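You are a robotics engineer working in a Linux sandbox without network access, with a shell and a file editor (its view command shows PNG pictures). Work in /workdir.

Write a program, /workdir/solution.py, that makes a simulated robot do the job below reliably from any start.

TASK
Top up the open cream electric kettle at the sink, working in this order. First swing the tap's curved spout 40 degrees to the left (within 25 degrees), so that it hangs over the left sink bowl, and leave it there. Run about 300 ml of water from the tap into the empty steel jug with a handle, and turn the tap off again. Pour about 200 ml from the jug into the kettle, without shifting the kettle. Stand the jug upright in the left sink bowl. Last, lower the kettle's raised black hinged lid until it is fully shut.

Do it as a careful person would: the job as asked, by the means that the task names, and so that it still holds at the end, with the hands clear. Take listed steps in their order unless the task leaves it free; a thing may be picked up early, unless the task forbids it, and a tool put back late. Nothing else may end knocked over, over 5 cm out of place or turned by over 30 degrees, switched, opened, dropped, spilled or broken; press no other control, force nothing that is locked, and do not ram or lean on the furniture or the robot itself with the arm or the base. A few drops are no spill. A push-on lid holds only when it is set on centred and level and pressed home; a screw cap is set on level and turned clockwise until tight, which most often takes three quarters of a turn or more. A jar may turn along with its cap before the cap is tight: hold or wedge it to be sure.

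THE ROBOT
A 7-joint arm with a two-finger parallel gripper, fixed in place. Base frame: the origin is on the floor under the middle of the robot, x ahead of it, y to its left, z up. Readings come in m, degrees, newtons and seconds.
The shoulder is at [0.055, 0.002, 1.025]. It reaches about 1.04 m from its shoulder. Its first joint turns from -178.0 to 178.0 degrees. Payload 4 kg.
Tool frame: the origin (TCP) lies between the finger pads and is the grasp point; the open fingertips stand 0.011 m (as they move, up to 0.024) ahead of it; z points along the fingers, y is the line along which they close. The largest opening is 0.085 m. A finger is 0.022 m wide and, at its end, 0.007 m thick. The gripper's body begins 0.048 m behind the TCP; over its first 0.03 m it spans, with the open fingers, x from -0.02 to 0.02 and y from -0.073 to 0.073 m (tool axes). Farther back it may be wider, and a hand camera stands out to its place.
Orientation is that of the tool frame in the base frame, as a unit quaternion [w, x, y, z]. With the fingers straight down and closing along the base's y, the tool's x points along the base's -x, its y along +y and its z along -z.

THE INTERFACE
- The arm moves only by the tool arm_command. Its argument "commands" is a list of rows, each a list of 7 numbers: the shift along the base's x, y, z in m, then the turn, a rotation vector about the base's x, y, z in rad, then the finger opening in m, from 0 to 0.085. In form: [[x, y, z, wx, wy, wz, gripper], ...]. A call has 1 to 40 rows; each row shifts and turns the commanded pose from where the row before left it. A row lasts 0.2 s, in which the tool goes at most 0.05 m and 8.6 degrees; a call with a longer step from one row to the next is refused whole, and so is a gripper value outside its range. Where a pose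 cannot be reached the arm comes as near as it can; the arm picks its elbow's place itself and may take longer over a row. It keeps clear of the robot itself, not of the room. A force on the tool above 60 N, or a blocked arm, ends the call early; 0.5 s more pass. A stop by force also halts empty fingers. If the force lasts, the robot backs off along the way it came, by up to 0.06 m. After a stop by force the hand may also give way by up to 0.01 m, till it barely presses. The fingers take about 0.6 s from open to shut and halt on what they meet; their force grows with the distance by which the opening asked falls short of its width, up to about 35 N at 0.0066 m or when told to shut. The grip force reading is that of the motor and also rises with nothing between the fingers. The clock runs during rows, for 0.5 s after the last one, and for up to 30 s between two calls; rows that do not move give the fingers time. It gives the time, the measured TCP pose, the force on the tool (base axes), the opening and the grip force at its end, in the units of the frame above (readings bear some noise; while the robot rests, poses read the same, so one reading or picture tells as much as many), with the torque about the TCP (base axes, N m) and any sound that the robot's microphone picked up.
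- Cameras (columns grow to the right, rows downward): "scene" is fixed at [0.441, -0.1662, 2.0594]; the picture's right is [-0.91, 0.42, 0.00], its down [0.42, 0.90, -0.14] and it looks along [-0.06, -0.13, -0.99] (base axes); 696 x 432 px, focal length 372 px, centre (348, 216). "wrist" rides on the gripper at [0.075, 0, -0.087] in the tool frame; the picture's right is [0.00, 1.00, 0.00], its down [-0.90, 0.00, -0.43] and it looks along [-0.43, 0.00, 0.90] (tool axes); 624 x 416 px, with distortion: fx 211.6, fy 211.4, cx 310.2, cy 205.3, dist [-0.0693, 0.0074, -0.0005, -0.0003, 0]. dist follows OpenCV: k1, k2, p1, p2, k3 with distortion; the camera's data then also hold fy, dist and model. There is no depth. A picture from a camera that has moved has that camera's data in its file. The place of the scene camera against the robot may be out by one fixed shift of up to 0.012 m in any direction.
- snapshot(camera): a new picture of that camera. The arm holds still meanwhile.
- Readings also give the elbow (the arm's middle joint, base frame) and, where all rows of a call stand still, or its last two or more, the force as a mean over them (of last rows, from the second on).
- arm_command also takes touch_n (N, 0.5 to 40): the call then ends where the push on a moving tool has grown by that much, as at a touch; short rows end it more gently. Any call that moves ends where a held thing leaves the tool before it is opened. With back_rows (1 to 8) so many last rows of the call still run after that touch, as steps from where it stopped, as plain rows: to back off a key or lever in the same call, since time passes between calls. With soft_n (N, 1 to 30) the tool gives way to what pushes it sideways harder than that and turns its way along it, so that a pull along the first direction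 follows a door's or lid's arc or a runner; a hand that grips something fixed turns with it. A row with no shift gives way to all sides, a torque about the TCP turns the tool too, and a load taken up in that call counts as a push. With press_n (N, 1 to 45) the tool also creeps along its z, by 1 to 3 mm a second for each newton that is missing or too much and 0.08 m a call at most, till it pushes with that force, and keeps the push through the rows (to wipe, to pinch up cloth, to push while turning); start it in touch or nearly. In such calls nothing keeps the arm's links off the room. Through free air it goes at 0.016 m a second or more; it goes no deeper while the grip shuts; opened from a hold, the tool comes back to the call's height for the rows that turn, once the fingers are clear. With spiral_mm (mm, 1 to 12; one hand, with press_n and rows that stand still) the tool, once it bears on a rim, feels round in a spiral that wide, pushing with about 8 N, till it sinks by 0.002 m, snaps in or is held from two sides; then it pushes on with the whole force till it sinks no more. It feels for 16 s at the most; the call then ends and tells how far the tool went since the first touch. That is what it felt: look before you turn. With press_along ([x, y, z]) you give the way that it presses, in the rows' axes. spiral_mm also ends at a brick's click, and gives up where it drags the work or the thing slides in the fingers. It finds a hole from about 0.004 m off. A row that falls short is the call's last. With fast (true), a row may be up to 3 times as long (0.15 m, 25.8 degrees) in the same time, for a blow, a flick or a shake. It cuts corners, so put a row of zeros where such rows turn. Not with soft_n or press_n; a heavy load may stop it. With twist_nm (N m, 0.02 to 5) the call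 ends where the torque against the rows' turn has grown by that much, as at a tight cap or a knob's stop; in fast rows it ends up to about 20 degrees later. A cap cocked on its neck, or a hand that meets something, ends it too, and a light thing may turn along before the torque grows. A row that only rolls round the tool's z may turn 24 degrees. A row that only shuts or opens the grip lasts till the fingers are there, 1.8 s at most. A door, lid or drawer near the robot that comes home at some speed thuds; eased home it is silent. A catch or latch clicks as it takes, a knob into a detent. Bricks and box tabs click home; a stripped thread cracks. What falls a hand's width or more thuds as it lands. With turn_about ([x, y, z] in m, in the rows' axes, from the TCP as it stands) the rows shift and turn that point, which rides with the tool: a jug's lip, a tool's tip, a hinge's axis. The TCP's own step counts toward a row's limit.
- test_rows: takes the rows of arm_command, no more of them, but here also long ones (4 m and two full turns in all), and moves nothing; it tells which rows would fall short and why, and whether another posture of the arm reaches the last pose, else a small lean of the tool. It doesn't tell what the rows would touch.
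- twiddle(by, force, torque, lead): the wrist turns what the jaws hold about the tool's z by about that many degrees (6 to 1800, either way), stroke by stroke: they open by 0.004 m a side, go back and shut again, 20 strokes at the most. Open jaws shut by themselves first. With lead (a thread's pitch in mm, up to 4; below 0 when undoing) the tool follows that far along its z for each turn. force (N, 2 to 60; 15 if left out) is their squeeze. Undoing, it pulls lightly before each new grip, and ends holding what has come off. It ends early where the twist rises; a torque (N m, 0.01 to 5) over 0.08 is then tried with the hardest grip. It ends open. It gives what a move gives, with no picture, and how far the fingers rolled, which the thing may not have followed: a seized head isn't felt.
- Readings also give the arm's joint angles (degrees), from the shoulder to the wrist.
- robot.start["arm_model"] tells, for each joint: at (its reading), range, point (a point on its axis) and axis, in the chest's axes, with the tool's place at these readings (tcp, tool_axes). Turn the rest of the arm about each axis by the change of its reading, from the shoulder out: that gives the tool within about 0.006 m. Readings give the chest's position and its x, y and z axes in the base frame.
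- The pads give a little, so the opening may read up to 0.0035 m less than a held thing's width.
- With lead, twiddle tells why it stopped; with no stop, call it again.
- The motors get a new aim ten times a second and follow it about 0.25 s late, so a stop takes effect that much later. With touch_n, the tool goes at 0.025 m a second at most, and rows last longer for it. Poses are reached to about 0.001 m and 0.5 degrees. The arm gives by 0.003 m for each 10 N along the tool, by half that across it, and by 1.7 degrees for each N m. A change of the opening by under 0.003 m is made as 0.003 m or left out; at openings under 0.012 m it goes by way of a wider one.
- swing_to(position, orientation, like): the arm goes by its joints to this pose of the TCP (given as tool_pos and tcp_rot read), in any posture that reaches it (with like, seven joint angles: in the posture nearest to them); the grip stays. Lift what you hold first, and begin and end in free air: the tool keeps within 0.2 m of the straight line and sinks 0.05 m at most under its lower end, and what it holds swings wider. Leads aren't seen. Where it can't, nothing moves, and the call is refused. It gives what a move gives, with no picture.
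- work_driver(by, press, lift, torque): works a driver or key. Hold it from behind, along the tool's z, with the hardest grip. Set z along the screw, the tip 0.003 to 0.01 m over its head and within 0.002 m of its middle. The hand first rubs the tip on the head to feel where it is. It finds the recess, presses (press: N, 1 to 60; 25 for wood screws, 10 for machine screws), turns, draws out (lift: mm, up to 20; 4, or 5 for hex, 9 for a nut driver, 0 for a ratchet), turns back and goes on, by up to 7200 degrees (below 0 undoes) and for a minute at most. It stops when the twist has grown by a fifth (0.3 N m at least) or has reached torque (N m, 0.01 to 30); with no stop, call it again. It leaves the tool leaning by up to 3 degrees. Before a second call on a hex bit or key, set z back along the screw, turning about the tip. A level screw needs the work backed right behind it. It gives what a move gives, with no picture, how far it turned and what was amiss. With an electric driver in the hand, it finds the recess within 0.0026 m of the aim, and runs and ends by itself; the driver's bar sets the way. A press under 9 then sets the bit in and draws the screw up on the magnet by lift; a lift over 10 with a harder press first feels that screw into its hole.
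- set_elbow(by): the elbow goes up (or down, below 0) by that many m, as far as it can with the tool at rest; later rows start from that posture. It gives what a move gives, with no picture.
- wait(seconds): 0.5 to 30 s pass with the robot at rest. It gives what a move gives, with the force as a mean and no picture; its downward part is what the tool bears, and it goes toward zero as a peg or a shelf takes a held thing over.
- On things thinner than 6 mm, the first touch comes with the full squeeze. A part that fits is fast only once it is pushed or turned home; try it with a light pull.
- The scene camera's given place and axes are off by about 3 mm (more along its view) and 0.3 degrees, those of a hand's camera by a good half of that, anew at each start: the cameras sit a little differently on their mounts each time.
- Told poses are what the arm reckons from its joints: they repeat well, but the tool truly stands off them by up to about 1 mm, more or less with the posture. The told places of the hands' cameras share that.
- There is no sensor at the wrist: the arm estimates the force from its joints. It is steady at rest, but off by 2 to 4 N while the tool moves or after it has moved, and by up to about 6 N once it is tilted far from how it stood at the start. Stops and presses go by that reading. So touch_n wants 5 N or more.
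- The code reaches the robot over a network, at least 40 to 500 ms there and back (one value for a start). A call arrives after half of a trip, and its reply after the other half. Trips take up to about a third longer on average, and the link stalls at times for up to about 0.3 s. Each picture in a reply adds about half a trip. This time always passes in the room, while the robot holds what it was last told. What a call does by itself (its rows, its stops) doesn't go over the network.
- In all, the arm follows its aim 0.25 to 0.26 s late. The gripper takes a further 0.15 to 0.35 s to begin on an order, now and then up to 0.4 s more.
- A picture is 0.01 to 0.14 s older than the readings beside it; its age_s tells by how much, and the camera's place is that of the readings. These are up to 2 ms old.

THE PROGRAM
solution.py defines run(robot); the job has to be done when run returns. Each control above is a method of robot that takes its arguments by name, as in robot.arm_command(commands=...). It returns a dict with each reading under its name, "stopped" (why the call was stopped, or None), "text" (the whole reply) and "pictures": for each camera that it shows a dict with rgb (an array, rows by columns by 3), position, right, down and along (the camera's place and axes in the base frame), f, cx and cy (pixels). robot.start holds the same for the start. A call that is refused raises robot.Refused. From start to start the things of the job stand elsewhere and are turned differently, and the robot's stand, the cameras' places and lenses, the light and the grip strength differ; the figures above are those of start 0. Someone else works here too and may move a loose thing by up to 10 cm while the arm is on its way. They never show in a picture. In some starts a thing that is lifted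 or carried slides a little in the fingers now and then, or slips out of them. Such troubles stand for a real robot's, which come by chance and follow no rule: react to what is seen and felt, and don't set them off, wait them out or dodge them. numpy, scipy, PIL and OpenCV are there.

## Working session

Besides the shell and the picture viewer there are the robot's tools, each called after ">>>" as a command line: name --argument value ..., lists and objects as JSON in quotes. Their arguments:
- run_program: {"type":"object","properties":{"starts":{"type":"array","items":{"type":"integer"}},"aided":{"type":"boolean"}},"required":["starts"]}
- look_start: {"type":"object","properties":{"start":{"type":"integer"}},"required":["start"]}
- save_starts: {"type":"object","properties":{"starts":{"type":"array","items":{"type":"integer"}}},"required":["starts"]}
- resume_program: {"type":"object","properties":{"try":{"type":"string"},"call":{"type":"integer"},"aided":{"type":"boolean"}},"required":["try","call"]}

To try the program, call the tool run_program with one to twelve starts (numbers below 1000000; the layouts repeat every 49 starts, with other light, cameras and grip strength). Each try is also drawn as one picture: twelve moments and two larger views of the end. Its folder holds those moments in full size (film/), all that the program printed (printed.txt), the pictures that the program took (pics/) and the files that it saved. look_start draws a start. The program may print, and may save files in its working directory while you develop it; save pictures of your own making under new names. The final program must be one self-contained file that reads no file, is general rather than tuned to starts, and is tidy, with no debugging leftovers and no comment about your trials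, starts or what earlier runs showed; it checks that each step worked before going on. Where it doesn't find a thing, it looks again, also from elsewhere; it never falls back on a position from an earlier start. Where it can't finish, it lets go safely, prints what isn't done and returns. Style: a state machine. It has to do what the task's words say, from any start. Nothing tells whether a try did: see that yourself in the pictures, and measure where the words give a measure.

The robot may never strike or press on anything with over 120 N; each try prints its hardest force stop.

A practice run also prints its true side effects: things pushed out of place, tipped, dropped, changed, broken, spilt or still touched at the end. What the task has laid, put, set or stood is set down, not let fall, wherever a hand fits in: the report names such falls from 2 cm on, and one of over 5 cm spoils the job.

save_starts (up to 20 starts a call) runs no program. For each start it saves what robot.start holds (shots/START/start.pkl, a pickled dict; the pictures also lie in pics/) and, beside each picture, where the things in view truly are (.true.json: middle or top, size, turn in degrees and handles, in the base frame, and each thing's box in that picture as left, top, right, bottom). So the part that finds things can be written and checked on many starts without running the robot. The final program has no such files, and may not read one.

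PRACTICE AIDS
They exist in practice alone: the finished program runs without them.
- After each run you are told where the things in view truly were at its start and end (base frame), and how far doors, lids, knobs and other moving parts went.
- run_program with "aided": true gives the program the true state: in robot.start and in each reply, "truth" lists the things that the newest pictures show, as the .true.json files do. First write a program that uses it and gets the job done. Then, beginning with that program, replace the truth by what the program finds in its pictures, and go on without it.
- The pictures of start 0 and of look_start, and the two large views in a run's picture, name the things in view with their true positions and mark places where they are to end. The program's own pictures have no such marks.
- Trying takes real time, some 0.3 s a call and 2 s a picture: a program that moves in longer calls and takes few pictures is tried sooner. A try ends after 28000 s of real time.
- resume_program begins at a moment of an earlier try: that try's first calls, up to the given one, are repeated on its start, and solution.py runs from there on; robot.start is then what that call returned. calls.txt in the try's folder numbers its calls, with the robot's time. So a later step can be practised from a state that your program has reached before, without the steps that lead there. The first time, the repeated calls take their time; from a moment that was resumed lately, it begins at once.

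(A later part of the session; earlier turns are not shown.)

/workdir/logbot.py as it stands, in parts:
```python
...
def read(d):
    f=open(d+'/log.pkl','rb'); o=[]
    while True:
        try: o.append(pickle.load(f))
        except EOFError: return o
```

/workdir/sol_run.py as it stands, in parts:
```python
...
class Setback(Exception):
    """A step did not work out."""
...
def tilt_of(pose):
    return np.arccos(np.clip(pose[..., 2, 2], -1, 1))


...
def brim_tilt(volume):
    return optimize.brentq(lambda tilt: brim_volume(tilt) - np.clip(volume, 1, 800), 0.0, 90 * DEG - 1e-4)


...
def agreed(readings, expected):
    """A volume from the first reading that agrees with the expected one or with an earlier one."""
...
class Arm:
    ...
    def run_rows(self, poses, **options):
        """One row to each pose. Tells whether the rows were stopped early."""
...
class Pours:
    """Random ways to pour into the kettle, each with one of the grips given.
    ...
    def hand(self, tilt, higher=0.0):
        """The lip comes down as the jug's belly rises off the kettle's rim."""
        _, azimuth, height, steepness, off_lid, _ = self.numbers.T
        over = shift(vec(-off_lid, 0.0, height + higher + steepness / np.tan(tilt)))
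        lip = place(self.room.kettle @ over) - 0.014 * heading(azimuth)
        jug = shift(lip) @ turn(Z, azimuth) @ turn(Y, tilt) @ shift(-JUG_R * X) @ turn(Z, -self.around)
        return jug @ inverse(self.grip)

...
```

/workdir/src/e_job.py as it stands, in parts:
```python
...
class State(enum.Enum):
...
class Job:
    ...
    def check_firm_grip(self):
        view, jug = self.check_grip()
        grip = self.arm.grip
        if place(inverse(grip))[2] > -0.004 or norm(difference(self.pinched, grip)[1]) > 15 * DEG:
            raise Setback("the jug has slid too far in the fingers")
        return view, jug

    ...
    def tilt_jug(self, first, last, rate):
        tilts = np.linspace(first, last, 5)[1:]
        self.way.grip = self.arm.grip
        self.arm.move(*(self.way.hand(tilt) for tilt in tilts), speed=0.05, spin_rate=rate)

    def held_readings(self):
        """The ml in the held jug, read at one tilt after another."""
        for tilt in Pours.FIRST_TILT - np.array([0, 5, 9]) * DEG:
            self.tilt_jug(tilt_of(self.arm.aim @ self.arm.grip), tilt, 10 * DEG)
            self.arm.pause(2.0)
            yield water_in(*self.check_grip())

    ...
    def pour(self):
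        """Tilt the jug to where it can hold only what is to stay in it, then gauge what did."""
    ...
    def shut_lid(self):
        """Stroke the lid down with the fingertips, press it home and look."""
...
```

```bash
cd /workdir && cat src/e_job.py
```

```text
# ---------------------------------------------------------------- the job

JUG_HAUNTS = np.array([[-0.25, 0.58, RACK_Z], [-0.25, 0.2, BOWL_Z], [-0.3, 0.76, RACK_Z],
                       [-0.32, 0.42, RACK_Z], [-0.33, 0.28, BOWL_Z], [-0.2, 0.12, BOWL_Z]])


class State(enum.Enum):
    SURVEY = "find the sink"
    SWING_SPOUT = "swing the spout"
    FIND_JUG = "find the jug"
    FETCH_JUG = "pick up the jug"
    PLACE_JUG = "stand the jug in the left bowl"
    RUN_WATER = "run the water"
    SHUT_TAP = "turn the tap off"
    GAUGE_JUG = "gauge the water in the jug"
    TAKE_JUG = "take the full jug"
    CARRY_JUG = "carry the jug to the kettle"
    POUR = "pour into the kettle"
    SHUT_LID = "shut the lid"
    RECOVER = "get clear"
    DONE = "end"


class Job:
    """Each state is a method that does its step, checks it and returns the next state.

    A step that fails raises a Setback. The job then gets the hand clear, looks afresh and
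    goes on from what is still to be done.
    """

    SETBACKS_PER_STATE = 5

    def __init__(self, robot):
        self.robot = robot
        self.troubles = (Setback, robot.Refused)
        self.setbacks = collections.Counter()
        self.room = Room()
        self.arm = Arm(robot, self.room)
        self.misfit = None  # of the hand's camera
        self.way_back, self.free_gap = [], WIDE  # how the hand gets out of where it works
        self.lever_pitch = None  # while the fingers are on the lever
        self.pinched = None  # the grip on the jug as it was taken
        self.pour_numbers, self.way = None, None
        self.flow, self.tap_seconds = TAP_FLOW, 0.0
        self.in_jug, self.poured, self.gauged = 0.0, 0.0, True
        self.tilt_lag = 0.0  # how much later than reckoned the water comes over the lip

    def run(self):
        state = State.SURVEY
        while state is not State.DONE:
            try:
                state = getattr(self, state.name.lower())()
            except self.troubles as trouble:
                print(f"Trying to {state.value}: {trouble}.")
                self.setbacks[state] += 1
                state = State.RECOVER if self.setbacks[state] <= self.SETBACKS_PER_STATE else State.DONE
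        self.withdraw()
        self.report()

    # What is done so far.

    @property
    def swung(self):
        return abs(self.room.swing - SPOUT_SWING) < 8 * DEG

    @property
    def filled(self):
        return self.in_jug + self.poured > FILL_ML - 25

    @property
    def poured_enough(self):
        return self.poured > POUR_ML - 20

    @property
    def jug_spot(self):
        return place(inverse(self.room.sink) @ self.room.jug)

    @property
    def jug_in_bowl(self):
        return (self.room.jug is not None and self.jug_spot[2] < DECK_Z
                and bowl_depth(self.jug_spot, LEFT_BOWL) > JUG_R)

    @property
    def jug_under_tap(self):
        return self.jug_in_bowl and norm((self.jug_spot - stream_foot(self.room.swing))[:2]) < 0.02

    def next_step(self):
        """What comes next, with the hand empty and the jug seen standing."""
        if not self.jug_in_bowl:
            return State.FETCH_JUG
        if self.poured_enough:
            return State.SHUT_LID
        if not self.gauged:
            return State.GAUGE_JUG
        if self.filled:
            return State.TAKE_JUG
        return State.RUN_WATER if self.jug_under_tap else State.FETCH_JUG

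    # Looking.

    def view(self, camera="wrist"):
        picture = self.robot.snapshot(camera=camera)["pictures"][camera]
        known = camera == "wrist" and self.misfit is not None
        return View(picture, self.misfit if known else np.zeros(3)).blank_out(self.arm.balls())

    def look_at(self, target, distance, slant=0.0, high=8 * DEG, aside=0.0):
        arm = self.arm
        arm.set_gap(WIDE)
        arm.transfer(*plan_view(arm, target, outward(arm, target) + aside, distance, slant, high))
        return self.view()

    def jug_shift(self, view, limit=0.012):
        """How far off its known place the jug stands, which may be a little."""
        room = self.room
        rim = jug_rim(view, room.sink, place(room.jug))
        if rim is None:
            raise Setback("the jug is not where it was")
        step = rim - place(room.jug)
        room.jug = shift(step) @ room.jug
        if norm(step) > limit:
            raise Setback("the jug has moved")
        return step

    def find_kettle(self):
        room = self.room
        middle = place(room.sink @ shift([*RIGHT_BOWL, KETTLE_Z]))
        last = middle if room.kettle is None else place(room.kettle)
        for spot, aside in ((last, 0.0), (middle, 35 * DEG), (last, -35 * DEG)):
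            kettle = open_kettle(self.look_at(spot, 0.3, 5 * DEG, aside=aside), room.sink)
            if kettle is not None and norm(place(kettle) - spot) > 0.06:
                room.kettle = kettle
                kettle = open_kettle(self.look_at(place(kettle), 0.3, 5 * DEG), room.sink)
            if kettle is not None:
                room.kettle = kettle
                return
        raise Setback("the open kettle is not to be seen")

    def check_kettle(self, view):
        """Object if the kettle shows clearly, but not where it was."""
        if self.arm.grip is not None:
            view.blank_out(jug_balls(self.arm.tool @ self.arm.grip))
        kettle = open_kettle(view, self.room.sink)
        if kettle is not None and norm(place(kettle) - place(self.room.kettle)) > 0.015:
            self.room.kettle = shift(place(kettle) - place(self.room.kettle)) @ self.room.kettle
            raise Setback("the kettle has moved")

    def check_grip(self):
        """Follow the jug if it has slid in the fingers. Gives the view, and the jug's pose in it."""
        arm = self.arm
        if not arm.pinching:
            raise Setback("the jug has left the fingers")
        view = self.view()
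        grip = held_jug(view, arm.tool, arm.grip, self.in_jug)
        if grip is None:
            raise Setback("the jug does not show in the fingers")
        step, rotvec = difference(arm.grip, grip)
        if norm(step) > 0.008 or norm(rotvec) > 5 * DEG:
            arm.grip = grip
        return view, arm.tool @ grip

    def check_firm_grip(self):
        view, jug = self.check_grip()
        grip = self.arm.grip
        if place(inverse(grip))[2] > -0.004 or norm(difference(self.pinched, grip)[1]) > 15 * DEG:
            raise Setback("the jug has slid too far in the fingers")
        return view, jug

    # Parts of steps.

    def back_out(self):
        route, self.way_back = self.way_back, []
        self.arm.move(*route, speed=0.1, spin_rate=20 * DEG)

    def reach_in(self, posture, entry, gap):
        self.arm.set_gap(gap)
        self.arm.transfer(posture, entry)
        self.way_back, self.free_gap = [entry], gap

    def release(self):
        """Leave as the hand came in."""
        self.lever_pitch = None
        if self.way_back:
            self.arm.set_gap(self.free_gap)
            self.back_out()

    def pick_up(self, posture, hand):
        arm, room = self.arm, self.room
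        self.reach_in(posture, raised(hand, OVER_RIM), ASTRIDE)
        hand = shift(self.jug_shift(self.view())) @ hand
        if arm.feel(raised(hand, OVER_RIM - 0.015), hand, force=8):
            raise Setback("the fingers met something on the way down")
        arm.set_gap(SHUT)
        if not arm.pinching:
            raise Setback("the jug's wall is not between the fingers")
        self.pinched = arm.grip = inverse(hand) @ room.jug
        self.way_back = []
        arm.move(raised(hand, lift_height(room.jug)), speed=0.06)
        self.check_firm_grip()

    def lower_jug(self, depth):
        """Lower the jug until it stands, by so much at most."""
        if not self.arm.feel(raised(self.arm.aim, -depth), force=6, speed=0.015 + depth / 30):
            raise Setback("the jug met nothing to stand on")

    def let_go(self):
        """Open the fingers, and raise them off the jug as far as there is room."""
        arm = self.arm
        self.room.jug, arm.grip = None, None
        arm.set_gap(ASTRIDE)
        heights = OVER_RIM * np.array([1.0, 0.7, 0.4, 0.0])
        trial = Rehearsal(arm, -100 * heights).follow([raised(arm.aim, heights)], ASTRIDE, margin=0.0)
        self.way_back = [raised(arm.aim, heights[trial.best("over the jug")[0]])]
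        self.back_out()

    def lever_at(self, opening):
        return lever_grip(self.room, self.lever_pitch, opening)

    def lever_opening(self):
        """The lever's opening, going by the fingers that hold it."""
        return bearing(place(inverse(self.room.sink @ lever_frame(0.0)) @ self.arm.tool))

    def grasp_lever(self):
        arm, room = self.arm, self.room
        posture, self.lever_pitch = plan_lever(arm)
        self.reach_in(posture, backed(self.lever_at(room.lever), 0.09), 0.03)
        if arm.feel(self.lever_at(room.lever - 2 * DEG), force=10):
            raise Setback("the fingers met something beside the lever")
        arm.set_gap(SHUT)
        if not arm.pinching:
            raise Setback("the lever is not between the fingers")

    def tilt_jug(self, first, last, rate):
        tilts = np.linspace(first, last, 5)[1:]
        self.way.grip = self.arm.grip
        self.arm.move(*(self.way.hand(tilt) for tilt in tilts), speed=0.05, spin_rate=rate)

    def held_readings(self):
        """The ml in the held jug, read at one tilt after another."""
        for tilt in Pours.FIRST_TILT - np.array([0, 5, 9]) * DEG:
            self.tilt_jug(tilt_of(self.arm.aim @ self.arm.grip), tilt, 10 * DEG)
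            self.arm.pause(2.0)
            yield water_in(*self.check_grip())

    def standing_readings(self):
        """The ml in the standing jug, read from one side after another."""
        for aside in np.array([0, 35, -35]) * DEG:
            view = self.look_at(place(self.room.jug), 0.14, 38 * DEG, 28 * DEG, aside)
            self.jug_shift(view)
            yield water_in(view, self.room.jug)

    # The states.

    def survey(self):
        arm, room = self.arm, self.room
        scene = self.view("scene")
        views = [scene, self.view()] if self.setbacks else [scene]
        sink = sink_from_afar(views, arm.kinematics.shoulder)
        if sink is None:
            arm.move(raised(arm.aim, 0.05) @ turn(Z, 30 * DEG))
            raise Setback("the sink's bowls are not to be seen")
        room.sink, rim = sink, jug_rim(scene, sink)
        room.jug = None if rim is None else shift(rim)
        views = []
        for y, azimuth in ((0.17, -40 * DEG), (-0.19, 50 * DEG)):
            target = place(sink @ shift([-0.24, y, 0.86]))
            aside = wrap(yaw_of(sink) + azimuth - outward(arm, target))
            views.append(self.look_at(target, 0.36, 5 * DEG, 0.0, aside))
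        room.sink, self.misfit = sink_from_near(views, sink)
        room.kettle = open_kettle(views[-1], room.sink)
        if room.kettle is None:
            self.find_kettle()
        return State.SWING_SPOUT

    def swing_spout(self):
        arm, room = self.arm, self.room
        posture, grips = plan_swing(arm)
        self.reach_in(posture, backed(grips[0], 0.08), 0.06)
        if arm.feel(grips[0], force=10):
            raise Setback("the fingers met something beside the spout")
        arm.set_gap(0.015)
        if not 0.019 < arm.width < 0.028:
            raise Setback("the spout is not between the fingers")
        arm.run_rows(arm.rows_through(grips[1:], 0.06, 35 * DEG))
        self.way_back = [backed(arm.aim, 0.08)]
        if 0.019 < arm.width < 0.028:
            room.swing = wrap(SPOUT_AT_REST - bearing(place(inverse(room.sink) @ arm.tool)))
        if not self.swung:
            raise Setback("the spout did not follow")
        self.release()
        return State.FIND_JUG

    def find_jug(self):
        """Look down on where the jug was last, and else on wherever it may stand."""
        room = self.room
        spots = carry(room.sink, JUG_HAUNTS + JUG_HEIGHT * Z)
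        spots = list(spots[np.argsort(norm((spots - place(self.arm.tool))[:, :2]))])
        aside = [0.0, 35 * DEG, -35 * DEG][self.setbacks[State.FIND_JUG] % 3]
        for spot in ([] if room.jug is None else [place(room.jug)]) + spots:
            view = self.look_at(spot, 0.22, aside=aside)
            rim = jug_rim(view, room.sink)
            if rim is not None and norm(rim - spot) > 0.03:
                room.jug = shift(rim)
                view = self.look_at(rim, 0.22, aside=aside)
                rim = jug_rim(view, room.sink, rim)
            if rim is not None:
                room.jug = shift(rim) @ turn(Z, handle_yaw(view, rim))
                return self.next_step()
        room.jug = None
        raise Setback("the jug is not to be seen standing")

    def jug_spots(self):
        return JUG_SPOTS if self.poured_enough else [stream_foot(self.room.swing)[:2]]

    def fetch_jug(self):
        self.pick_up(*plan_fetch(self.arm, self.jug_spots()[0]))
        return State.PLACE_JUG

    def place_jug(self):
        arm, room = self.arm, self.room
        self.back_out()
        arm.move(*plan_set_down(arm, self.jug_spots())[:-1], speed=0.12, spin_rate=25 * DEG)
        self.check_grip()
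        arm.move(plan_set_down(arm, self.jug_spots())[-1], speed=0.06)
        for _ in range(3):
            self.lower_jug(0.03)
            jug = arm.tool @ arm.grip
            if place(jug)[2] < BOWL_Z + JUG_HEIGHT + 0.008:
                break
        self.let_go()
        room.jug = planar(*place(jug)[:2], BOWL_Z + JUG_HEIGHT, yaw_of(jug))
        self.jug_shift(self.view(), 0.02)
        return self.next_step()

    def run_water(self):
        """Open the lever, hold it and bring it back, all in one call, so that the time is exact."""
        arm, room = self.arm, self.room
        self.grasp_lever()
        rim = jug_rim(self.view("scene"), room.sink, place(room.jug))
        if rim is not None and norm((rim - place(room.jug))[:2]) > 0.035:
            raise Setback("the jug is no longer under the spout")
        openings, self.tap_seconds = lever_stroke(min(FILL_ML - self.poured - self.in_jug, 200) / self.flow)
        room.lever, self.gauged = LEVER_OPEN, False
        arm.run_rows([self.lever_at(opening) for opening in openings])
        return State.SHUT_TAP

    def shut_tap(self):
        """Press the lever against its stop."""
        arm, room = self.arm, self.room
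        if self.lever_pitch is None:
            self.grasp_lever()
        room.lever = float(np.clip(self.lever_opening(), DEG, LEVER_OPEN))
        if arm.pinching and room.lever > 3 * DEG:
            arm.move(self.lever_at(0.0), speed=0.05)
        at_stop = arm.pinching and arm.feel(self.lever_at(-10 * DEG), force=6, speed=0.01)
        self.way_back = [backed(arm.aim, 0.09)]
        if not (at_stop and arm.pinching and self.lever_opening() < 1.5 * DEG):
            raise Setback("the lever is not at its stop")
        room.lever = 0.0
        self.release()
        return State.GAUGE_JUG

    def gauge_jug(self):
        volume = agreed(self.standing_readings(), self.in_jug + self.flow * self.tap_seconds)
        if self.tap_seconds > 2 and self.jug_under_tap:
            self.flow = np.clip((volume - self.in_jug) / self.tap_seconds, TAP_FLOW / 2, TAP_FLOW * 2)
        self.in_jug, self.tap_seconds, self.gauged = volume, 0.0, True
        return self.next_step()

    def take_jug(self):
        if self.setbacks[State.TAKE_JUG] > 1 and not self.jug_under_tap:
            return State.FETCH_JUG
        self.find_kettle()
        posture, hand, self.pour_numbers = plan_take(self.arm)
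        self.pick_up(posture, hand)
        return State.CARRY_JUG

    def carry_jug(self):
        arm = self.arm
        jugs = way_up(self.room, yaw_of(arm.aim @ arm.grip))
        arm.move(*(jug @ inverse(arm.grip) for jug in jugs), speed=0.1, spin_rate=20 * DEG)
        self.check_firm_grip()
        self.way = plan_pour(arm, self.pour_numbers)
        halfway, hover = self.way.way_there(arm.aim @ arm.grip)
        for route in ([plan_lookout(arm, self.way)], [halfway, hover]):
            self.way_back = [halfway]
            arm.move(*route, speed=0.1, spin_rate=20 * DEG)
            self.check_kettle(self.check_firm_grip()[0])
        self.way_back = [hover, halfway]
        return State.POUR

    def pour(self):
        """Tilt the jug to where it can hold only what is to stay in it, then gauge what did."""
        arm = self.arm
        self.tilt_jug(tilt_of(arm.aim @ arm.grip), Pours.FIRST_TILT, 8 * DEG)
        self.way_back = [arm.aim] + self.way_back[-2:]
        water, self.gauged = self.in_jug + self.poured, False
        first = min(brim_tilt(self.in_jug) + self.tilt_lag, Pours.LAST_TILT)
        last = min(brim_tilt(water - POUR_ML) + self.tilt_lag, Pours.LAST_TILT)
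        for share in (0.0, 0.5, 0.85, 1.0):
            self.check_firm_grip()
            tilt = first + share * (last - first)
            self.tilt_jug(tilt_of(arm.aim @ arm.grip), tilt, (3.5 if share else 6) * DEG)
            self.in_jug = min(self.in_jug, brim_volume(tilt - self.tilt_lag))
            self.poured = water - self.in_jug
        arm.pause(2.0)
        self.in_jug = agreed(self.held_readings(), self.in_jug)
        self.poured, self.gauged = water - self.in_jug, True
        self.tilt_lag = last - brim_tilt(max(self.in_jug, 1.0))
        if self.poured_enough:
            return State.PLACE_JUG
        self.setbacks[State.POUR] += 1
        return State.POUR if self.setbacks[State.POUR] <= self.SETBACKS_PER_STATE else State.DONE

    def shut_lid(self):
        """Stroke the lid down with the fingertips, press it home and look."""
        arm, room = self.arm, self.room
        self.find_kettle()
        posture, route = plan_lid(arm)
        self.reach_in(posture, route[0], SHUT)
        self.check_kettle(self.view())
        arm.sounds = ""
        touched = (arm.feel(*route[1:], force=12)
                   or arm.feel(raised(arm.aim, -0.035), force=7, speed=0.012))
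        pressed_home = touched and 0.02 < place(arm.tool)[2] - KETTLE_Z < 0.042
        self.way_back = [raised(arm.aim, 0.1)]
        self.back_out()
        if open_kettle(self.look_at(place(room.kettle), 0.3, 5 * DEG), room.sink) is not None:
            raise Setback("the lid is still up")
        if not (pressed_home or "click" in arm.sounds):
            raise Setback("the lid was neither felt nor heard to shut")
        room.lid = 0.0
        return State.DONE

    def recover(self):
        arm, room = self.arm, self.room
        if arm.holding_jug:
            return State.PLACE_JUG
        if arm.grip is not None:
            self.gauged = self.gauged and self.in_jug == 0
            self.let_go()
        self.release()
        if room.lever > 0:
            return State.SHUT_TAP
        if self.misfit is None:
            return State.SURVEY
        return State.FIND_JUG if self.swung else State.SWING_SPOUT

    # The end.

    def attempt(self, step, *arguments):
        with contextlib.suppress(*self.troubles):
            step(*arguments)

    def withdraw(self):
        """Leave the jug standing, the tap off and the hand clear, as far as that can be done."""
        if self.arm.holding_jug:
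            self.attempt(self.place_jug)
        if self.arm.holding_jug:
            self.attempt(self.lower_jug, 0.4)
        if self.arm.grip is not None:
            self.attempt(self.let_go)
        self.attempt(self.release)
        if self.room.lever > 0:
            self.attempt(self.shut_tap)
            self.attempt(self.release)

    def report(self):
        steps = {"swing the spout over the left bowl": self.swung,
                 "run the water into the jug": self.filled,
                 "turn the tap off": self.room.lever == 0,
                 "pour into the kettle": self.poured_enough,
                 "stand the jug in the left bowl": self.poured_enough and self.jug_in_bowl,
                 "shut the lid": self.room.lid == 0}
        left = [step for step, done in steps.items() if not done]
        print(f"Ran about {self.in_jug + self.poured:.0f} ml and poured about {self.poured:.0f} ml.")
        print("Not done: " + "; ".join(left) + "." if left else "The job is done.")


def run(robot):
    Job(robot).run()
```

```bash
cd /workdir && cat devrun.py && cat ds.py && cat exp_pour.py && cat mock.py && cat t4.py && ls runs
```

```text
import sys; sys.path.insert(0,'/workdir')
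import pickle, numpy as np, importlib.util, shutil, time
shutil.copy('/workdir/sol_run.py','sol_used.py')
spec=importlib.util.spec_from_file_location('sol','/workdir/sol_run.py'); sol=importlib.util.module_from_spec(spec); sys.modules['sol']=sol; spec.loader.exec_module(sol)
from sol import *
from logbot import Log
from mock import T
np.set_printoptions(precision=3,suppress=True,linewidth=200)
F=open('dbg.txt','w')
def debug(*a): print('   ',*[x if isinstance(x,str) else np.round(x,3) for x in a],file=F,flush=True)
sol.debug=debug
class Dev(sol.Job):
    n=0
    def __init__(s,robot):
        super().__init__(robot); s.known={t['name']:t for t in robot.start.get('truth',[])}
    def view(s,camera='wrist'):
        r=s.robot.snapshot(camera=camera); pic=r['pictures'][camera]; s.known.update({t['name']:t for t in r.get('truth',[])})
        f=sys._getframe(1); names=[]
        while f and f.f_code.co_name!='run': names.append(f.f_code.co_name); f=f.f_back
        tag='.'.join(n for n in names[::-1] if n!='g'); s.n+=1
        mis=s.misfit if camera=='wrist' and s.misfit is not None else np.zeros(3)
        pickle.dump(dict(pic=dict(pic),balls=s.arm.balls(),tool=s.arm.tool,grip=s.arm.grip,truth=r.get('truth'),known=dict(s.known),tag=tag,cam=camera,sink=s.room.sink,jug=s.room.jug,kettle=s.room.kettle,time=s.arm.reading['time'],misfit=mis,in_jug=s.in_jug),open('view_%02d.pkl'%s.n,'wb'))
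        t=T(list(s.known.values())); o=''
        for k,x in (('sink',s.room.sink),('jug',s.room.jug if s.arm.grip is None else s.arm.tool@s.arm.grip),('kettle',s.room.kettle)):
            if x is not None and k in t: e=inverse(t[k])@x; o+=' %s %s'%(k,np.append(place(e)*1e3,yaw_of(e)/DEG).round(0))
        print('view',s.n,'call',s.robot._n,'t=%.0f'%s.arm.reading['time'],'w=%.4f'%s.arm.width,tag,camera,o,file=F,flush=True)
        return View(pic,mis).blank_out(s.arm.balls())
for st in State:
    if st is not State.DONE:
        def mk(name):
            def g(s):
                print('==',name,'call',s.robot._n,'t=%.0f'%s.arm.reading['time'],'in_jug %.0f poured %.0f flow %.1f swing %.1f'%(s.in_jug,s.poured,s.flow,s.room.swing/DEG),file=F,flush=True)
                try: return getattr(sol.Job,name)(s)
                except Exception as e: print('!!',repr(e),file=F,flush=True); raise
            return g
        setattr(Dev,st.name.lower(),mk(st.name.lower()))
def run(robot): Dev(Log(robot)).run()
import glob,pickle,sys,numpy as np,cv2
sys.path.insert(0,'/workdir')
import sol
from sol import *
from mock import T
np.set_printoptions(precision=4,suppress=True,linewidth=200)
def views(pat,tag=None,cam=None):
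    for f in sorted(glob.glob('/workdir/runs/'+pat+'/view_*.pkl')):
        d=pickle.load(open(f,'rb')); d['name']=f.split('runs/')[1].replace('_start','_').replace('/view_',':')[:-4]
        if (tag is None or any(d['tag'].endswith(t) for t in tag.split('|'))) and (cam is None or d['cam']==cam):
            d['v']=View(d['pic']).blank_out(d['balls']); d['v'].rgb=d['pic']['rgb']; d['T']=T(list(d['known'].values())); yield d
def sheet(ims,labels=None,cols=4,scale=1,out='/workdir/v/m.png',gamma=1):
    o=[]
    for k,im in enumerate(ims):
        if im.ndim==2: im=np.dstack([im]*3)
        im=np.ascontiguousarray((255*(np.clip(im,0,255)/255.)**gamma).astype(np.uint8)[:,:,::-1])
        if scale!=1: im=cv2.resize(im,None,fx=scale,fy=scale,interpolation=cv2.INTER_AREA if scale<1 else cv2.INTER_CUBIC)
        if labels: cv2.putText(im,labels[k],(3,13),0,0.45,(0,255,255),1)
        o.append(im)
    h=max(i.shape[0] for i in o); w=max(i.shape[1] for i in o); M=np.zeros((h*((len(o)+cols-1)//cols),w*cols,3),np.uint8)
    for k,i in enumerate(o): M[k//cols*h:k//cols*h+i.shape[0],k%cols*w:k%cols*w+i.shape[1]]=i
    cv2.imwrite(out,M)
def draw(v,pts,im=None,col=(0,255,0),s=1):
    im=np.ascontiguousarray(v.rgb.copy()) if im is None else im
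    for p in v.project(pts.reshape(-1,3)): cv2.circle(im,(int(round(((p[0]+.5)*s-.5)*16)),int(round(((p[1]+.5)*s-.5)*16))),6,col,-1,cv2.LINE_AA,4)
    return im
def crop(v,p,half,size=260,im=None):
    im=v.rgb if im is None else im
    c=v.project(p); s=size/(2*half)
    M=np.array([[s,0,size/2-s*c[0]],[0,s,size/2-s*c[1]]]); return cv2.warpAffine(im,M,(size,size),flags=cv2.INTER_CUBIC)
def scene(k):
    st=pickle.load(open(f'/workdir/shots/{k}/start.pkl','rb'))
    class R: start=st
    arm=sol.Arm(R,sol.Room()); import mock,json
    v=View(st['pictures']['scene']).blank_out(arm.balls()); v.rgb=st['pictures']['scene']['rgb']; return v,arm,T(json.load(open(f'/workdir/shots/{k}/pics/000_scene.true.json'))['things'])
def err(a,b):
    e=inverse(b)@a; return np.append(place(e)*1e3,yaw_of(e)/DEG)
MIS=pickle.load(open('/workdir/v/misfit.pkl','rb'))
def cal(d):
    v=View(d['pic'],d.get('misfit',MIS.get(d['name'][:-3],np.zeros(3)))).blank_out(d['balls']); v.rgb=d['pic']['rgb']; return v
DBG=[]
sol.debug=lambda *a: DBG.append(a)
def dbg():
    s=' '.join(str(np.round(x,2)) if not isinstance(x,str) else x for a in DBG for x in a); DBG.clear(); return s
import sys; sys.path.insert(0,'/workdir')
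from devrun import *
def restore(robot,folder,n,layout):
    st=dict(robot.start); st['arm_model']=pickle.load(open(f'/workdir/shots/{layout}/start.pkl','rb'))['arm_model']
    log=Log(robot); log.start=st; j=Dev(log); d=pickle.load(open(f'/workdir/runs/{folder}/view_{n:02d}.pkl','rb'))
    j.room.sink,j.room.jug,j.room.kettle,j.room.swing,j.misfit,j.in_jug=d['sink'],d['jug'],d['kettle'],SPOUT_SWING,d['misfit'],d['in_jug']
    if d['grip'] is not None: j.arm.grip=j.pinched=d['grip']; j.arm.gap=SHUT
    return j
def go(robot,rate,over,dwell,back):
    j=restore(robot,'015_start200',16,4); arm=j.arm
    j.way=way=plan_pour(arm,None); print('way',way.numbers)
    half,hover=way.way_there(arm.aim@arm.grip); arm.move(half,hover,way.hand(40*DEG),speed=0.12,spin_rate=22*DEG); arm.pause(1.)
    last=brim_tilt(j.in_jug-200)+over*DEG
    up=np.linspace(40*DEG,last,int((last/DEG-40)/rate/0.2)+2)[1:]; dn=np.linspace(last,40*DEG,int((last/DEG-40)/back/0.2)+2)[1:]
    tilts=list(up)+[last]*int(dwell/0.2)+list(dn); print('rows',len(tilts),'last',last/DEG)
    arm.run_rows([way.hand(t) for t in tilts])
    print('reading',next(j.held_readings()))
    arm.move(hover,speed=0.1); j.view()
    arm.move(shift(vec(*(-0.05*heading(way.numbers[1]))[:2],0.04))@arm.aim,speed=0.1)
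    j.view()
def throw(robot):
    j=restore(robot,'015_start200',16,4); arm=j.arm
    j.way=way=plan_pour(arm,None); print('way',way.numbers); way.numbers[2]=0.085
    half,hover=way.way_there(arm.aim@arm.grip); arm.move(half,hover,way.hand(44*DEG),speed=0.15,spin_rate=25*DEG)
    arm.run_rows([way.hand(t) for t in np.linspace(44,69,7)[1:]*DEG])
    j.view(); j.view()
    arm.run_rows([way.hand(t) for t in np.linspace(69,40,7)[1:]*DEG])
    pickle.dump(way.numbers,open('way.pkl','wb'))
    arm.pause(1.); j.view()
    arm.move(shift(vec(*(-0.12*heading(way.numbers[1]))[:2],0.04))@arm.aim,speed=0.15)
    j.view()
import pickle,json,time,sys,numpy as np
import sol
from sol import *
np.set_printoptions(precision=3,suppress=True,linewidth=200)
def T(truth):
    d={t['name']:t for t in truth}; o={}
    if 'tap spout' in d and 'left sink bowl' in d: o['sink']=planar(*d['tap spout']['pivot'][:2],0,(d['left sink bowl']['yaw']+90)*DEG)
    if 'steel jug' in d:
        j=d['steel jug']; c=j['centre']+0.0185*heading(j['yaw']*DEG); o['jug']=planar(c[0],c[1],c[2]+0.049,j['yaw']*DEG+np.pi)
    if 'kettle' in d:
        j=d['kettle']; c=j['centre']-0.032*heading(j['yaw']*DEG); o['kettle']=planar(c[0],c[1],KETTLE_Z,j['yaw']*DEG)
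    return o
def truth(s): return json.load(open(f'/workdir/shots/{s%49}/pics/000_scene.true.json'))['things']
class Mock:
    def __init__(s,k):
        s.start=pickle.load(open(f'/workdir/shots/{k}/start.pkl','rb')); s.k=Kinematics(s.start); s.q=np.radians(s.start['joint angles']); s.aim=s.k.forward(s.q)[0]; s.t=0; s.n=0; s.least=1; s.sw=0
    def read(s):
        P=s.k.forward(s.q)[0]; s.n+=1
        return {'stopped':None,'time':s.t,'tool_pos':place(P),'tcp_rot':np.roll(Rotation.from_matrix(P[:3,:3]).as_quat(),1),'joint angles':np.degrees(s.q),'finger_gap':0.007}
    def arm_command(s,commands,**k):
        for r in commands:
            assert norm(np.array(r[:3]))<=0.05 and norm(np.array(r[3:6]))<=8.6*DEG
            p=place(s.aim)+r[:3]; s.aim=spin(r[3:6])@s.aim; s.aim[:3,3]=p; s.q=np.clip(s.k.approach(s.q,s.aim)[0],s.k.low,s.k.high); s.t+=0.2
        s.t+=0.6; return s.read()
    def swing_to(s,position,orientation,like):
        s.aim=shift(position); s.aim[:3,:3]=Rotation.from_quat(np.roll(orientation,-1)).as_matrix()
        q=s.k.approach(np.radians(like),s.aim)[0]; s.least=min(s.least,s.arm.posture_clearance(np.linspace(s.q,q,30)).min()); s.sw+=1; s.t+=1+np.abs(q-s.q).max()/0.5; s.q=q; return s.read()
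def pv(arm,t,d,s,h=8*DEG): return plan_view(arm,t,outward(arm,t),d,s,h)
def whole(k,rand=False):
    m=Mock(k); room=Room(); t=T(truth(k)); room.sink,room.jug,room.kettle=t['sink'],t['jug'],t['kettle']; m.arm=arm=Arm(m,room); log=[]; T0=time.time()
    if rand:
        r=np.random.default_rng(rand); room.kettle=room.sink@planar(r.uniform(-.39,-.12),r.uniform(-.32,-.13),KETTLE_Z,r.uniform(-3.14,3.14)); room.jug=room.sink@planar(r.uniform(-.33,-.17),r.uniform(.42,.77),1.009,r.uniform(-3.14,3.14))
    st='view'
    try:
        arm.transfer(*pv(arm,place(room.sink@shift([-0.25,-0.22,0.84])),0.36,5*DEG)); log.append(m.n)
        st='swing'; q,g=plan_swing(arm); arm.gap=0.06; arm.transfer(q,backed(g[0],0.08)); arm.move(*g,backed(g[-1],0.08)); room.swing=SPOUT_SWING
        st='view2'; arm.gap=WIDE; arm.transfer(*pv(arm,place(room.jug),0.22,0.))
        st='fetch'; spot=stream_foot(room.swing)[:2]; q,p=plan_fetch(arm,spot); arm.gap=ASTRIDE; arm.transfer(q,raised(p,OVER_RIM)); arm.move(p,raised(p,0.075)); grip=arm.grip=inverse(p)@room.jug
        st='down'; r=plan_set_down(arm,[spot]); arm.move(*r,raised(r[-1],-0.015)); room.jug=arm.aim@grip; arm.move(raised(arm.aim,0.07))
        st='v'; arm.gap=WIDE; arm.transfer(*pv(arm,place(room.jug),0.22,0.)); st='lever'; q,pitch=plan_lever(arm); arm.gap=0.03; arm.transfer(q,backed(lever_grip(room,pitch,0.),0.09)); log.append(round(pitch/DEG))
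        st='view3'; arm.gap=WIDE; arm.transfer(*pv(arm,place(room.jug),0.14,38*DEG,28*DEG)); st='kview'; arm.transfer(*pv(arm,place(room.kettle),0.3,5*DEG))
        st='take'; t0=time.time(); q,p,like=plan_take(arm); log.append('%.1fs'%(time.time()-t0)); arm.gap=ASTRIDE; arm.transfer(q,raised(p,OVER_RIM)); arm.move(p,raised(p,0.04)); grip=arm.grip=inverse(p)@room.jug
        st='pour'; arm.move(*[j@inverse(grip) for j in way_up(room,yaw_of(room.jug))]); P=plan_pour(arm,like); r=P.way_there(arm.aim@grip); sol.debug=lambda *a:log.append('look %.2f %.2f'%a[1:]); arm.move(plan_lookout(arm,P)); arm.move(*r,P.hand(40*DEG),P.hand(55*DEG),P.hand(72*DEG))
        log.append('lean %.0f drop %.3f-%.3f gam %.0f vsLid %.0f'%(180-tilt_of(p)/DEG,P.numbers[2]+P.numbers[3]/np.tan(50*DEG),P.numbers[2]+P.numbers[3]/np.tan(70*DEG),wrap(P.around-bearing(place(inverse(grip))))/DEG,wrap(P.numbers[1]-yaw_of(room.kettle))/DEG)); log.append((m.q/DEG).round())
        arm.move(P.hand(55*DEG),P.hand(40*DEG),*r[::-1])
        st='stand'; r=plan_set_down(arm,JUG_SPOTS); arm.move(*r,raised(r[-1],-0.015)); room.jug=arm.aim@grip; arm.move(raised(arm.aim,0.07))
        log.append('end %.2f'%place(inverse(room.sink)@room.jug)[0]); st='lid'; q,r=plan_lid(arm); arm.gap=SHUT; arm.transfer(q,r[0]); arm.move(*r); log.append('lidlean %.0f'%(180-tilt_of(r[0])/DEG))
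        st='ok'
    except Setback as e: log.append('FAIL '+st+': '+str(e))
    print(k,rand,'t=%.0f cpu %.1f least %.3f swings %d'%(m.t,time.time()-T0,m.least,m.sw),*log,flush=True)
if __name__=='__main__':
    for k in eval(sys.argv[1]): whole(*(k if isinstance(k,tuple) else (k,)))
from ds import *
import sys
ims=[];lab=[]
for a in sys.argv[1:]:
    pat,ns=a.split(':')
    for d in views(pat):
        if int(d['name'][-2:]) not in eval('['+ns+']'): continue
        v=cal(d); k=d['kettle']; g=np.linspace(-.2,.2,400); P=vec(*np.meshgrid(g,-g),0.)@d['sink'][:3,:3].T+[*place(k)[:2],BOWL_Z]
        px=v.project(P).astype(np.float32); ims.append(cv2.remap(v.rgb,px[...,0],px[...,1],cv2.INTER_CUBIC)); lab.append(d['name'])
sheet(ims,lab,cols=4,gamma=0.8)
002_start1
005_start0
006_start0
007_start0
008_start0
009_start1
010_start1
011_start0
011_start1
012_start1
012_start12
012_start46
013_start100
013_start101
013_start102
013_start103
013_start104
013_start105
013_start106
013_start107
013_start108
013_start109
013_start83
013_start85
014_start104
015_start200
015_start201
016_start200
017_start200
018_start200
```

```bash
cd /workdir && python3 - <<'E'
import re
p='src/e_job.py'; s=open(p).read()
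a=s.index("    def pour(self):"); b=s.index("    def shut_lid(self):")
s=s[:a]+'''    def pour(self):
        """Tip the jug and bring it back in one brisk call, so that nothing creeps down its wall."""
        arm = self.arm
        self.tilt_jug(tilt_of(arm.aim @ arm.grip), Pours.FIRST_TILT, 10 * DEG)
        self.way_back = [arm.aim] + self.way_back[-2:]
        self.check_firm_grip()
        self.way.grip = arm.grip
        water = self.in_jug + self.poured
        last = min(brim_tilt(water - POUR_ML) + self.overtilt, Pours.LAST_TILT)
        self.in_jug, self.poured, self.gauged = water - POUR_ML, POUR_ML, False
        if arm.run_rows([self.way.hand(tilt) for tilt in pour_stroke(last)]):
            self.poured, self.in_jug = water - self.in_jug, self.in_jug
            raise Setback(f"the pour was cut short ({arm.reading['stopped']})")
        self.in_jug = agreed(self.held_readings(), self.in_jug)
        self.poured, self.gauged = water - self.in_jug, True
        self.overtilt = last - brim_tilt(self.in_jug)
        if self.poured_enough:
            return State.PLACE_JUG
        self.setbacks[State.POUR] += 1
        return State.POUR if self.setbacks[State.POUR] <= self.SETBACKS_PER_STATE else State.DONE

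'''+s[b:]
open(p,'w').write(s)
E
cat logbot.py; cat runs/015_start201/dbg.txt
```

```text
import pickle, time, numpy as np
class Log:
    """dev: wraps the robot and writes each call and its reply to log.txt / log.pkl"""
    def __init__(s,r): s._r=r; s._n=0; s._f=open('log.txt','w'); s._p=open('log.pkl','wb'); s.start=r.start; s.Refused=r.Refused
    def __getattr__(s,name):
        f=getattr(s._r,name)
        def g(**k):
            s._n+=1; t0=time.time()
            try: r=f(**k)
            except s.Refused as e: print(s._n,name,'REFUSED',e,file=s._f,flush=True); raise
            a={x:(('%d rows gap %.3f'%(len(y),y[-1][-1])) if x=='commands' else (np.round(y,3).tolist() if isinstance(y,list) else y)) for x,y in k.items()}
            lines=[l for l in r['text'].split('\n') if not l.startswith(('chest','elbow','torque','joints allow','tcp_rot'))]
            print(s._n,name,'%.1fs'%(time.time()-t0),a,' | '.join(lines)[:420],file=s._f,flush=True)
            pickle.dump((s._n,name,k,{x:y for x,y in r.items() if x!='pictures'}),s._p); s._p.flush()
            return r
        return g
def read(d):
    f=open(d+'/log.pkl','rb'); o=[]
    while True:
        try: o.append(pickle.load(f))
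        except EOFError: return o
== survey call 0 t=0 in_jug 0 poured 0 flow 38.0 swing 0.0
view 1 call 1 t=0 w=0.0853 survey scene 
    jug 0.776
view 2 call 4 t=14 w=0.0853 survey.look_at wrist  sink [6. 5. 0. 1.] jug [ 2. -2. -8. 62.]
view 3 call 7 t=25 w=0.0853 survey.look_at wrist  sink [6. 5. 0. 1.] jug [ 2. -2. -8. 62.]
    kettle 1.092
== swing_spout call 7 t=25 in_jug 0 poured 0 flow 38.0 swing 0.0
== find_jug call 15 t=48 in_jug 0 poured 0 flow 38.0 swing 40.1
view 4 call 18 t=54 w=0.0848 find_jug.look_at wrist  sink [-0. -3.  0. -0.] jug [ 2. -2. -8. 62.] kettle [-2.  2.  0. -1.]
    jug 0.77
    handle 0.855 0.118
== fetch_jug call 18 t=54 in_jug 0 poured 0 flow 38.0 swing 40.1
view 5 call 21 t=61 w=0.0405 fetch_jug.pick_up wrist  sink [-0. -3.  0. -0.] jug [-2. -2.  0.  1.] kettle [-2.  2.  0. -1.]
    jug 0.681
view 6 call 25 t=70 w=0.0076 fetch_jug.pick_up.check_firm_grip.check_grip wrist  sink [-0. -3.  0. -0.] jug [ 2. -2.  2.  3.] kettle [-2.  2.  0. -1.]
    held 0.493 [-0.771 -1.633 -2.868] [1.577 2.175]
== place_jug call 25 t=70 in_jug 0 poured 0 flow 38.0 swing 40.1
view 7 call 27 t=78 w=0.0076 place_jug.check_grip wrist  sink [-0. -3.  0. -0.] jug [ 1. -1.  2.  2.] kettle [-2.  2.  0. -1.]
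    held 0.482 [-0.742 -0.586 -2.391] [1.571 2.099]
view 8 call 32 t=86 w=0.0405 place_jug wrist  sink [-0. -3.  0. -0.] jug [ 1. -2.  1.  2.] kettle [-2.  2.  0. -1.]
    jug 0.567
== run_water call 32 t=86 in_jug 0 poured 0 flow 38.0 swing 40.1
view 9 call 42 t=113 w=0.0100 run_water scene  sink [-0. -3.  0. -0.] jug [-1. -2.  0.  2.] kettle [-2.  2.  0. -1.]
    jug 0.49
== shut_tap call 43 t=120 in_jug 0 poured 0 flow 38.0 swing 40.1
== gauge_jug call 46 t=126 in_jug 0 poured 0 flow 38.0 swing 40.1
view 10 call 53 t=148 w=0.0853 gauge_jug.agreed.standing_readings.look_at wrist  sink [-0. -3.  0. -0.] jug [-1. -2.  0.  2.] kettle [-2.  2.  0. -1.]
    jug 0.707
    water 0.439
    reading 189.846 expected 201.943
== run_water call 53 t=148 in_jug 194 poured 0 flow 36.5 swing 40.1
view 11 call 59 t=166 w=0.0100 run_water scene  sink [-0. -3.  0. -0.] jug [-1. -1.  0.  2.] kettle [-2.  2.  0. -1.]
    jug 0.507
== shut_tap call 60 t=171 in_jug 194 poured 0 flow 36.5 swing 40.1
== gauge_jug call 63 t=176 in_jug 194 poured 0 flow 36.5 swing 40.1
view 12 call 68 t=187 w=0.0853 gauge_jug.agreed.standing_readings.look_at wrist  sink [-0. -3.  0. -0.] jug [-1. -1.  0.  2.] kettle [-2.  2.  0. -1.]
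    jug 0.698
    water 0.447
    reading 293.5 expected 300.199
== take_jug call 68 t=187 in_jug 296 poured 0 flow 35.0 swing 40.1
view 13 call 71 t=194 w=0.0853 take_jug.find_kettle.look_at wrist  sink [-0. -3.  0. -0.] jug [-1. -1.  0.  2.] kettle [-2.  2.  0. -1.]
    kettle 0.643
view 14 call 73 t=198 w=0.0853 take_jug.find_kettle.look_at wrist  sink [-0. -3.  0. -0.] jug [-1. -1.  0.  2.] kettle [-2.  2.  0. -1.]
    kettle 1.242
view 15 call 78 t=218 w=0.0408 take_jug.pick_up wrist  sink [-0. -3.  0. -0.] jug [-1. -1.  0.  2.] kettle [-4.  1.  0. -2.]
    jug 0.561
view 16 call 82 t=227 w=0.0051 take_jug.pick_up.check_firm_grip.check_grip wrist  sink [-0. -3.  0. -0.] jug [-0.  2.  1. -0.] kettle [-4.  1.  0. -2.]
    held 0.435 [-2.395 -0.92   2.147] [-0.866 -0.074]
== carry_jug call 82 t=227 in_jug 296 poured 0 flow 35.0 swing 40.1
view 17 call 84 t=232 w=0.0051 carry_jug.check_firm_grip.check_grip wrist  sink [-0. -3.  0. -0.] jug [0. 2. 2. 0.] kettle [-4.  1.  0. -2.]
    held 0.48 [-2.738 -0.562  2.551] [-0.703  0.024]
    lookout hidden 0.0 0.078
view 18 call 86 t=240 w=0.0051 carry_jug.check_firm_grip.check_grip wrist  sink [-0. -3.  0. -0.] jug [-0.  1.  2. -0.] kettle [-4.  1.  0. -2.]
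    held 0.475 [-3.008 -0.989  3.287] [-0.527  0.483]
    kettle 1.156
view 19 call 88 t=246 w=0.0051 carry_jug.check_firm_grip.check_grip wrist  sink [-0. -3.  0. -0.] jug [-10.  24. -12.  -0.] kettle [-4.  1.  0. -2.]
    held 0.45 [-2.702 -0.23   2.197] [-0.534 -0.351]
    kettle 0.501
== pour call 88 t=246 in_jug 296 poured 0 flow 35.0 swing 40.1
view 20 call 90 t=250 w=0.0051 pour.check_firm_grip.check_grip wrist  sink [-0. -3.  0. -0.] jug [-12.  31. -17.   0.] kettle [-4.  1.  0. -2.]
    held 0.412 [-2.886 -0.583  4.525] [ 0.048 -0.063]
view 21 call 92 t=253 w=0.0051 pour.check_firm_grip.check_grip wrist  sink [-0. -3.  0. -0.] jug [-11.  36. -25.   0.] kettle [-4.  1.  0. -2.]
    held 0.4 [-1.807 -0.042  2.272] [-0.652 -0.131]
view 22 call 94 t=258 w=0.0051 pour.check_firm_grip.check_grip wrist  sink [-0. -3.  0. -0.] jug [-10.  42. -32.   0.] kettle [-4.  1.  0. -2.]
    held 0.401 [-2.977 -0.28   6.138] [1.482 0.776]
view 23 call 96 t=262 w=0.0051 pour.check_firm_grip.check_grip wrist  sink [-0. -3.  0. -0.] jug [ -7.  45. -39.  -1.] kettle [-4.  0.  0. -1.]
    held 0.375 [-2.32   1.912  1.125] [-0.062  0.528]
view 24 call 101 t=274 w=0.0049 pour.agreed.held_readings.check_grip wrist  sink [-0. -3.  0. -0.] jug [-12.  31. -17.   0.] kettle [-4.  0.  0. -1.]
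    held 0.406 [-1.842  0.219  3.07 ] [ 0.046 -0.052]
    water 0.399
    reading 104.154 expected 95.733
== place_jug call 101 t=274 in_jug 101 poured 194 flow 35.0 swing 40.1
view 25 call 104 t=286 w=0.0049 place_jug.check_grip wrist  sink [-0. -3.  0. -0.] jug [-1.  2.  1.  0.] kettle [-4.  0.  0. -1.]
    held 0.518 [-3.409 -1.335  3.351] [0.335 0.411]
view 26 call 109 t=296 w=0.0400 place_jug wrist  sink [-0. -3.  0. -0.] jug [-1. -1.  1.  3.] kettle [-4.  0.  0. -1.]
    jug 0.641
== shut_lid call 109 t=296 in_jug 101 poured 194 flow 35.0 swing 40.1
view 27 call 115 t=308 w=0.0853 shut_lid.find_kettle.look_at wrist  sink [-0. -3.  0. -0.] jug [-2. -1. -1.  3.] kettle [-4.  0.  0. -1.]
    kettle 0.948
view 28 call 118 t=315 w=0.0000 shut_lid wrist  sink [-0. -3.  0. -0.] jug [-2. -1. -1.  3.] kettle [-2.  1.  0.  1.]
    kettle 0.692
view 29 call 125 t=339 w=0.0853 shut_lid.look_at wrist  sink [-0. -3.  0. -0.] jug [-2. -1. -1.  3.] kettle [-2.  1.  0. -0.]
    kettle 0.328
```

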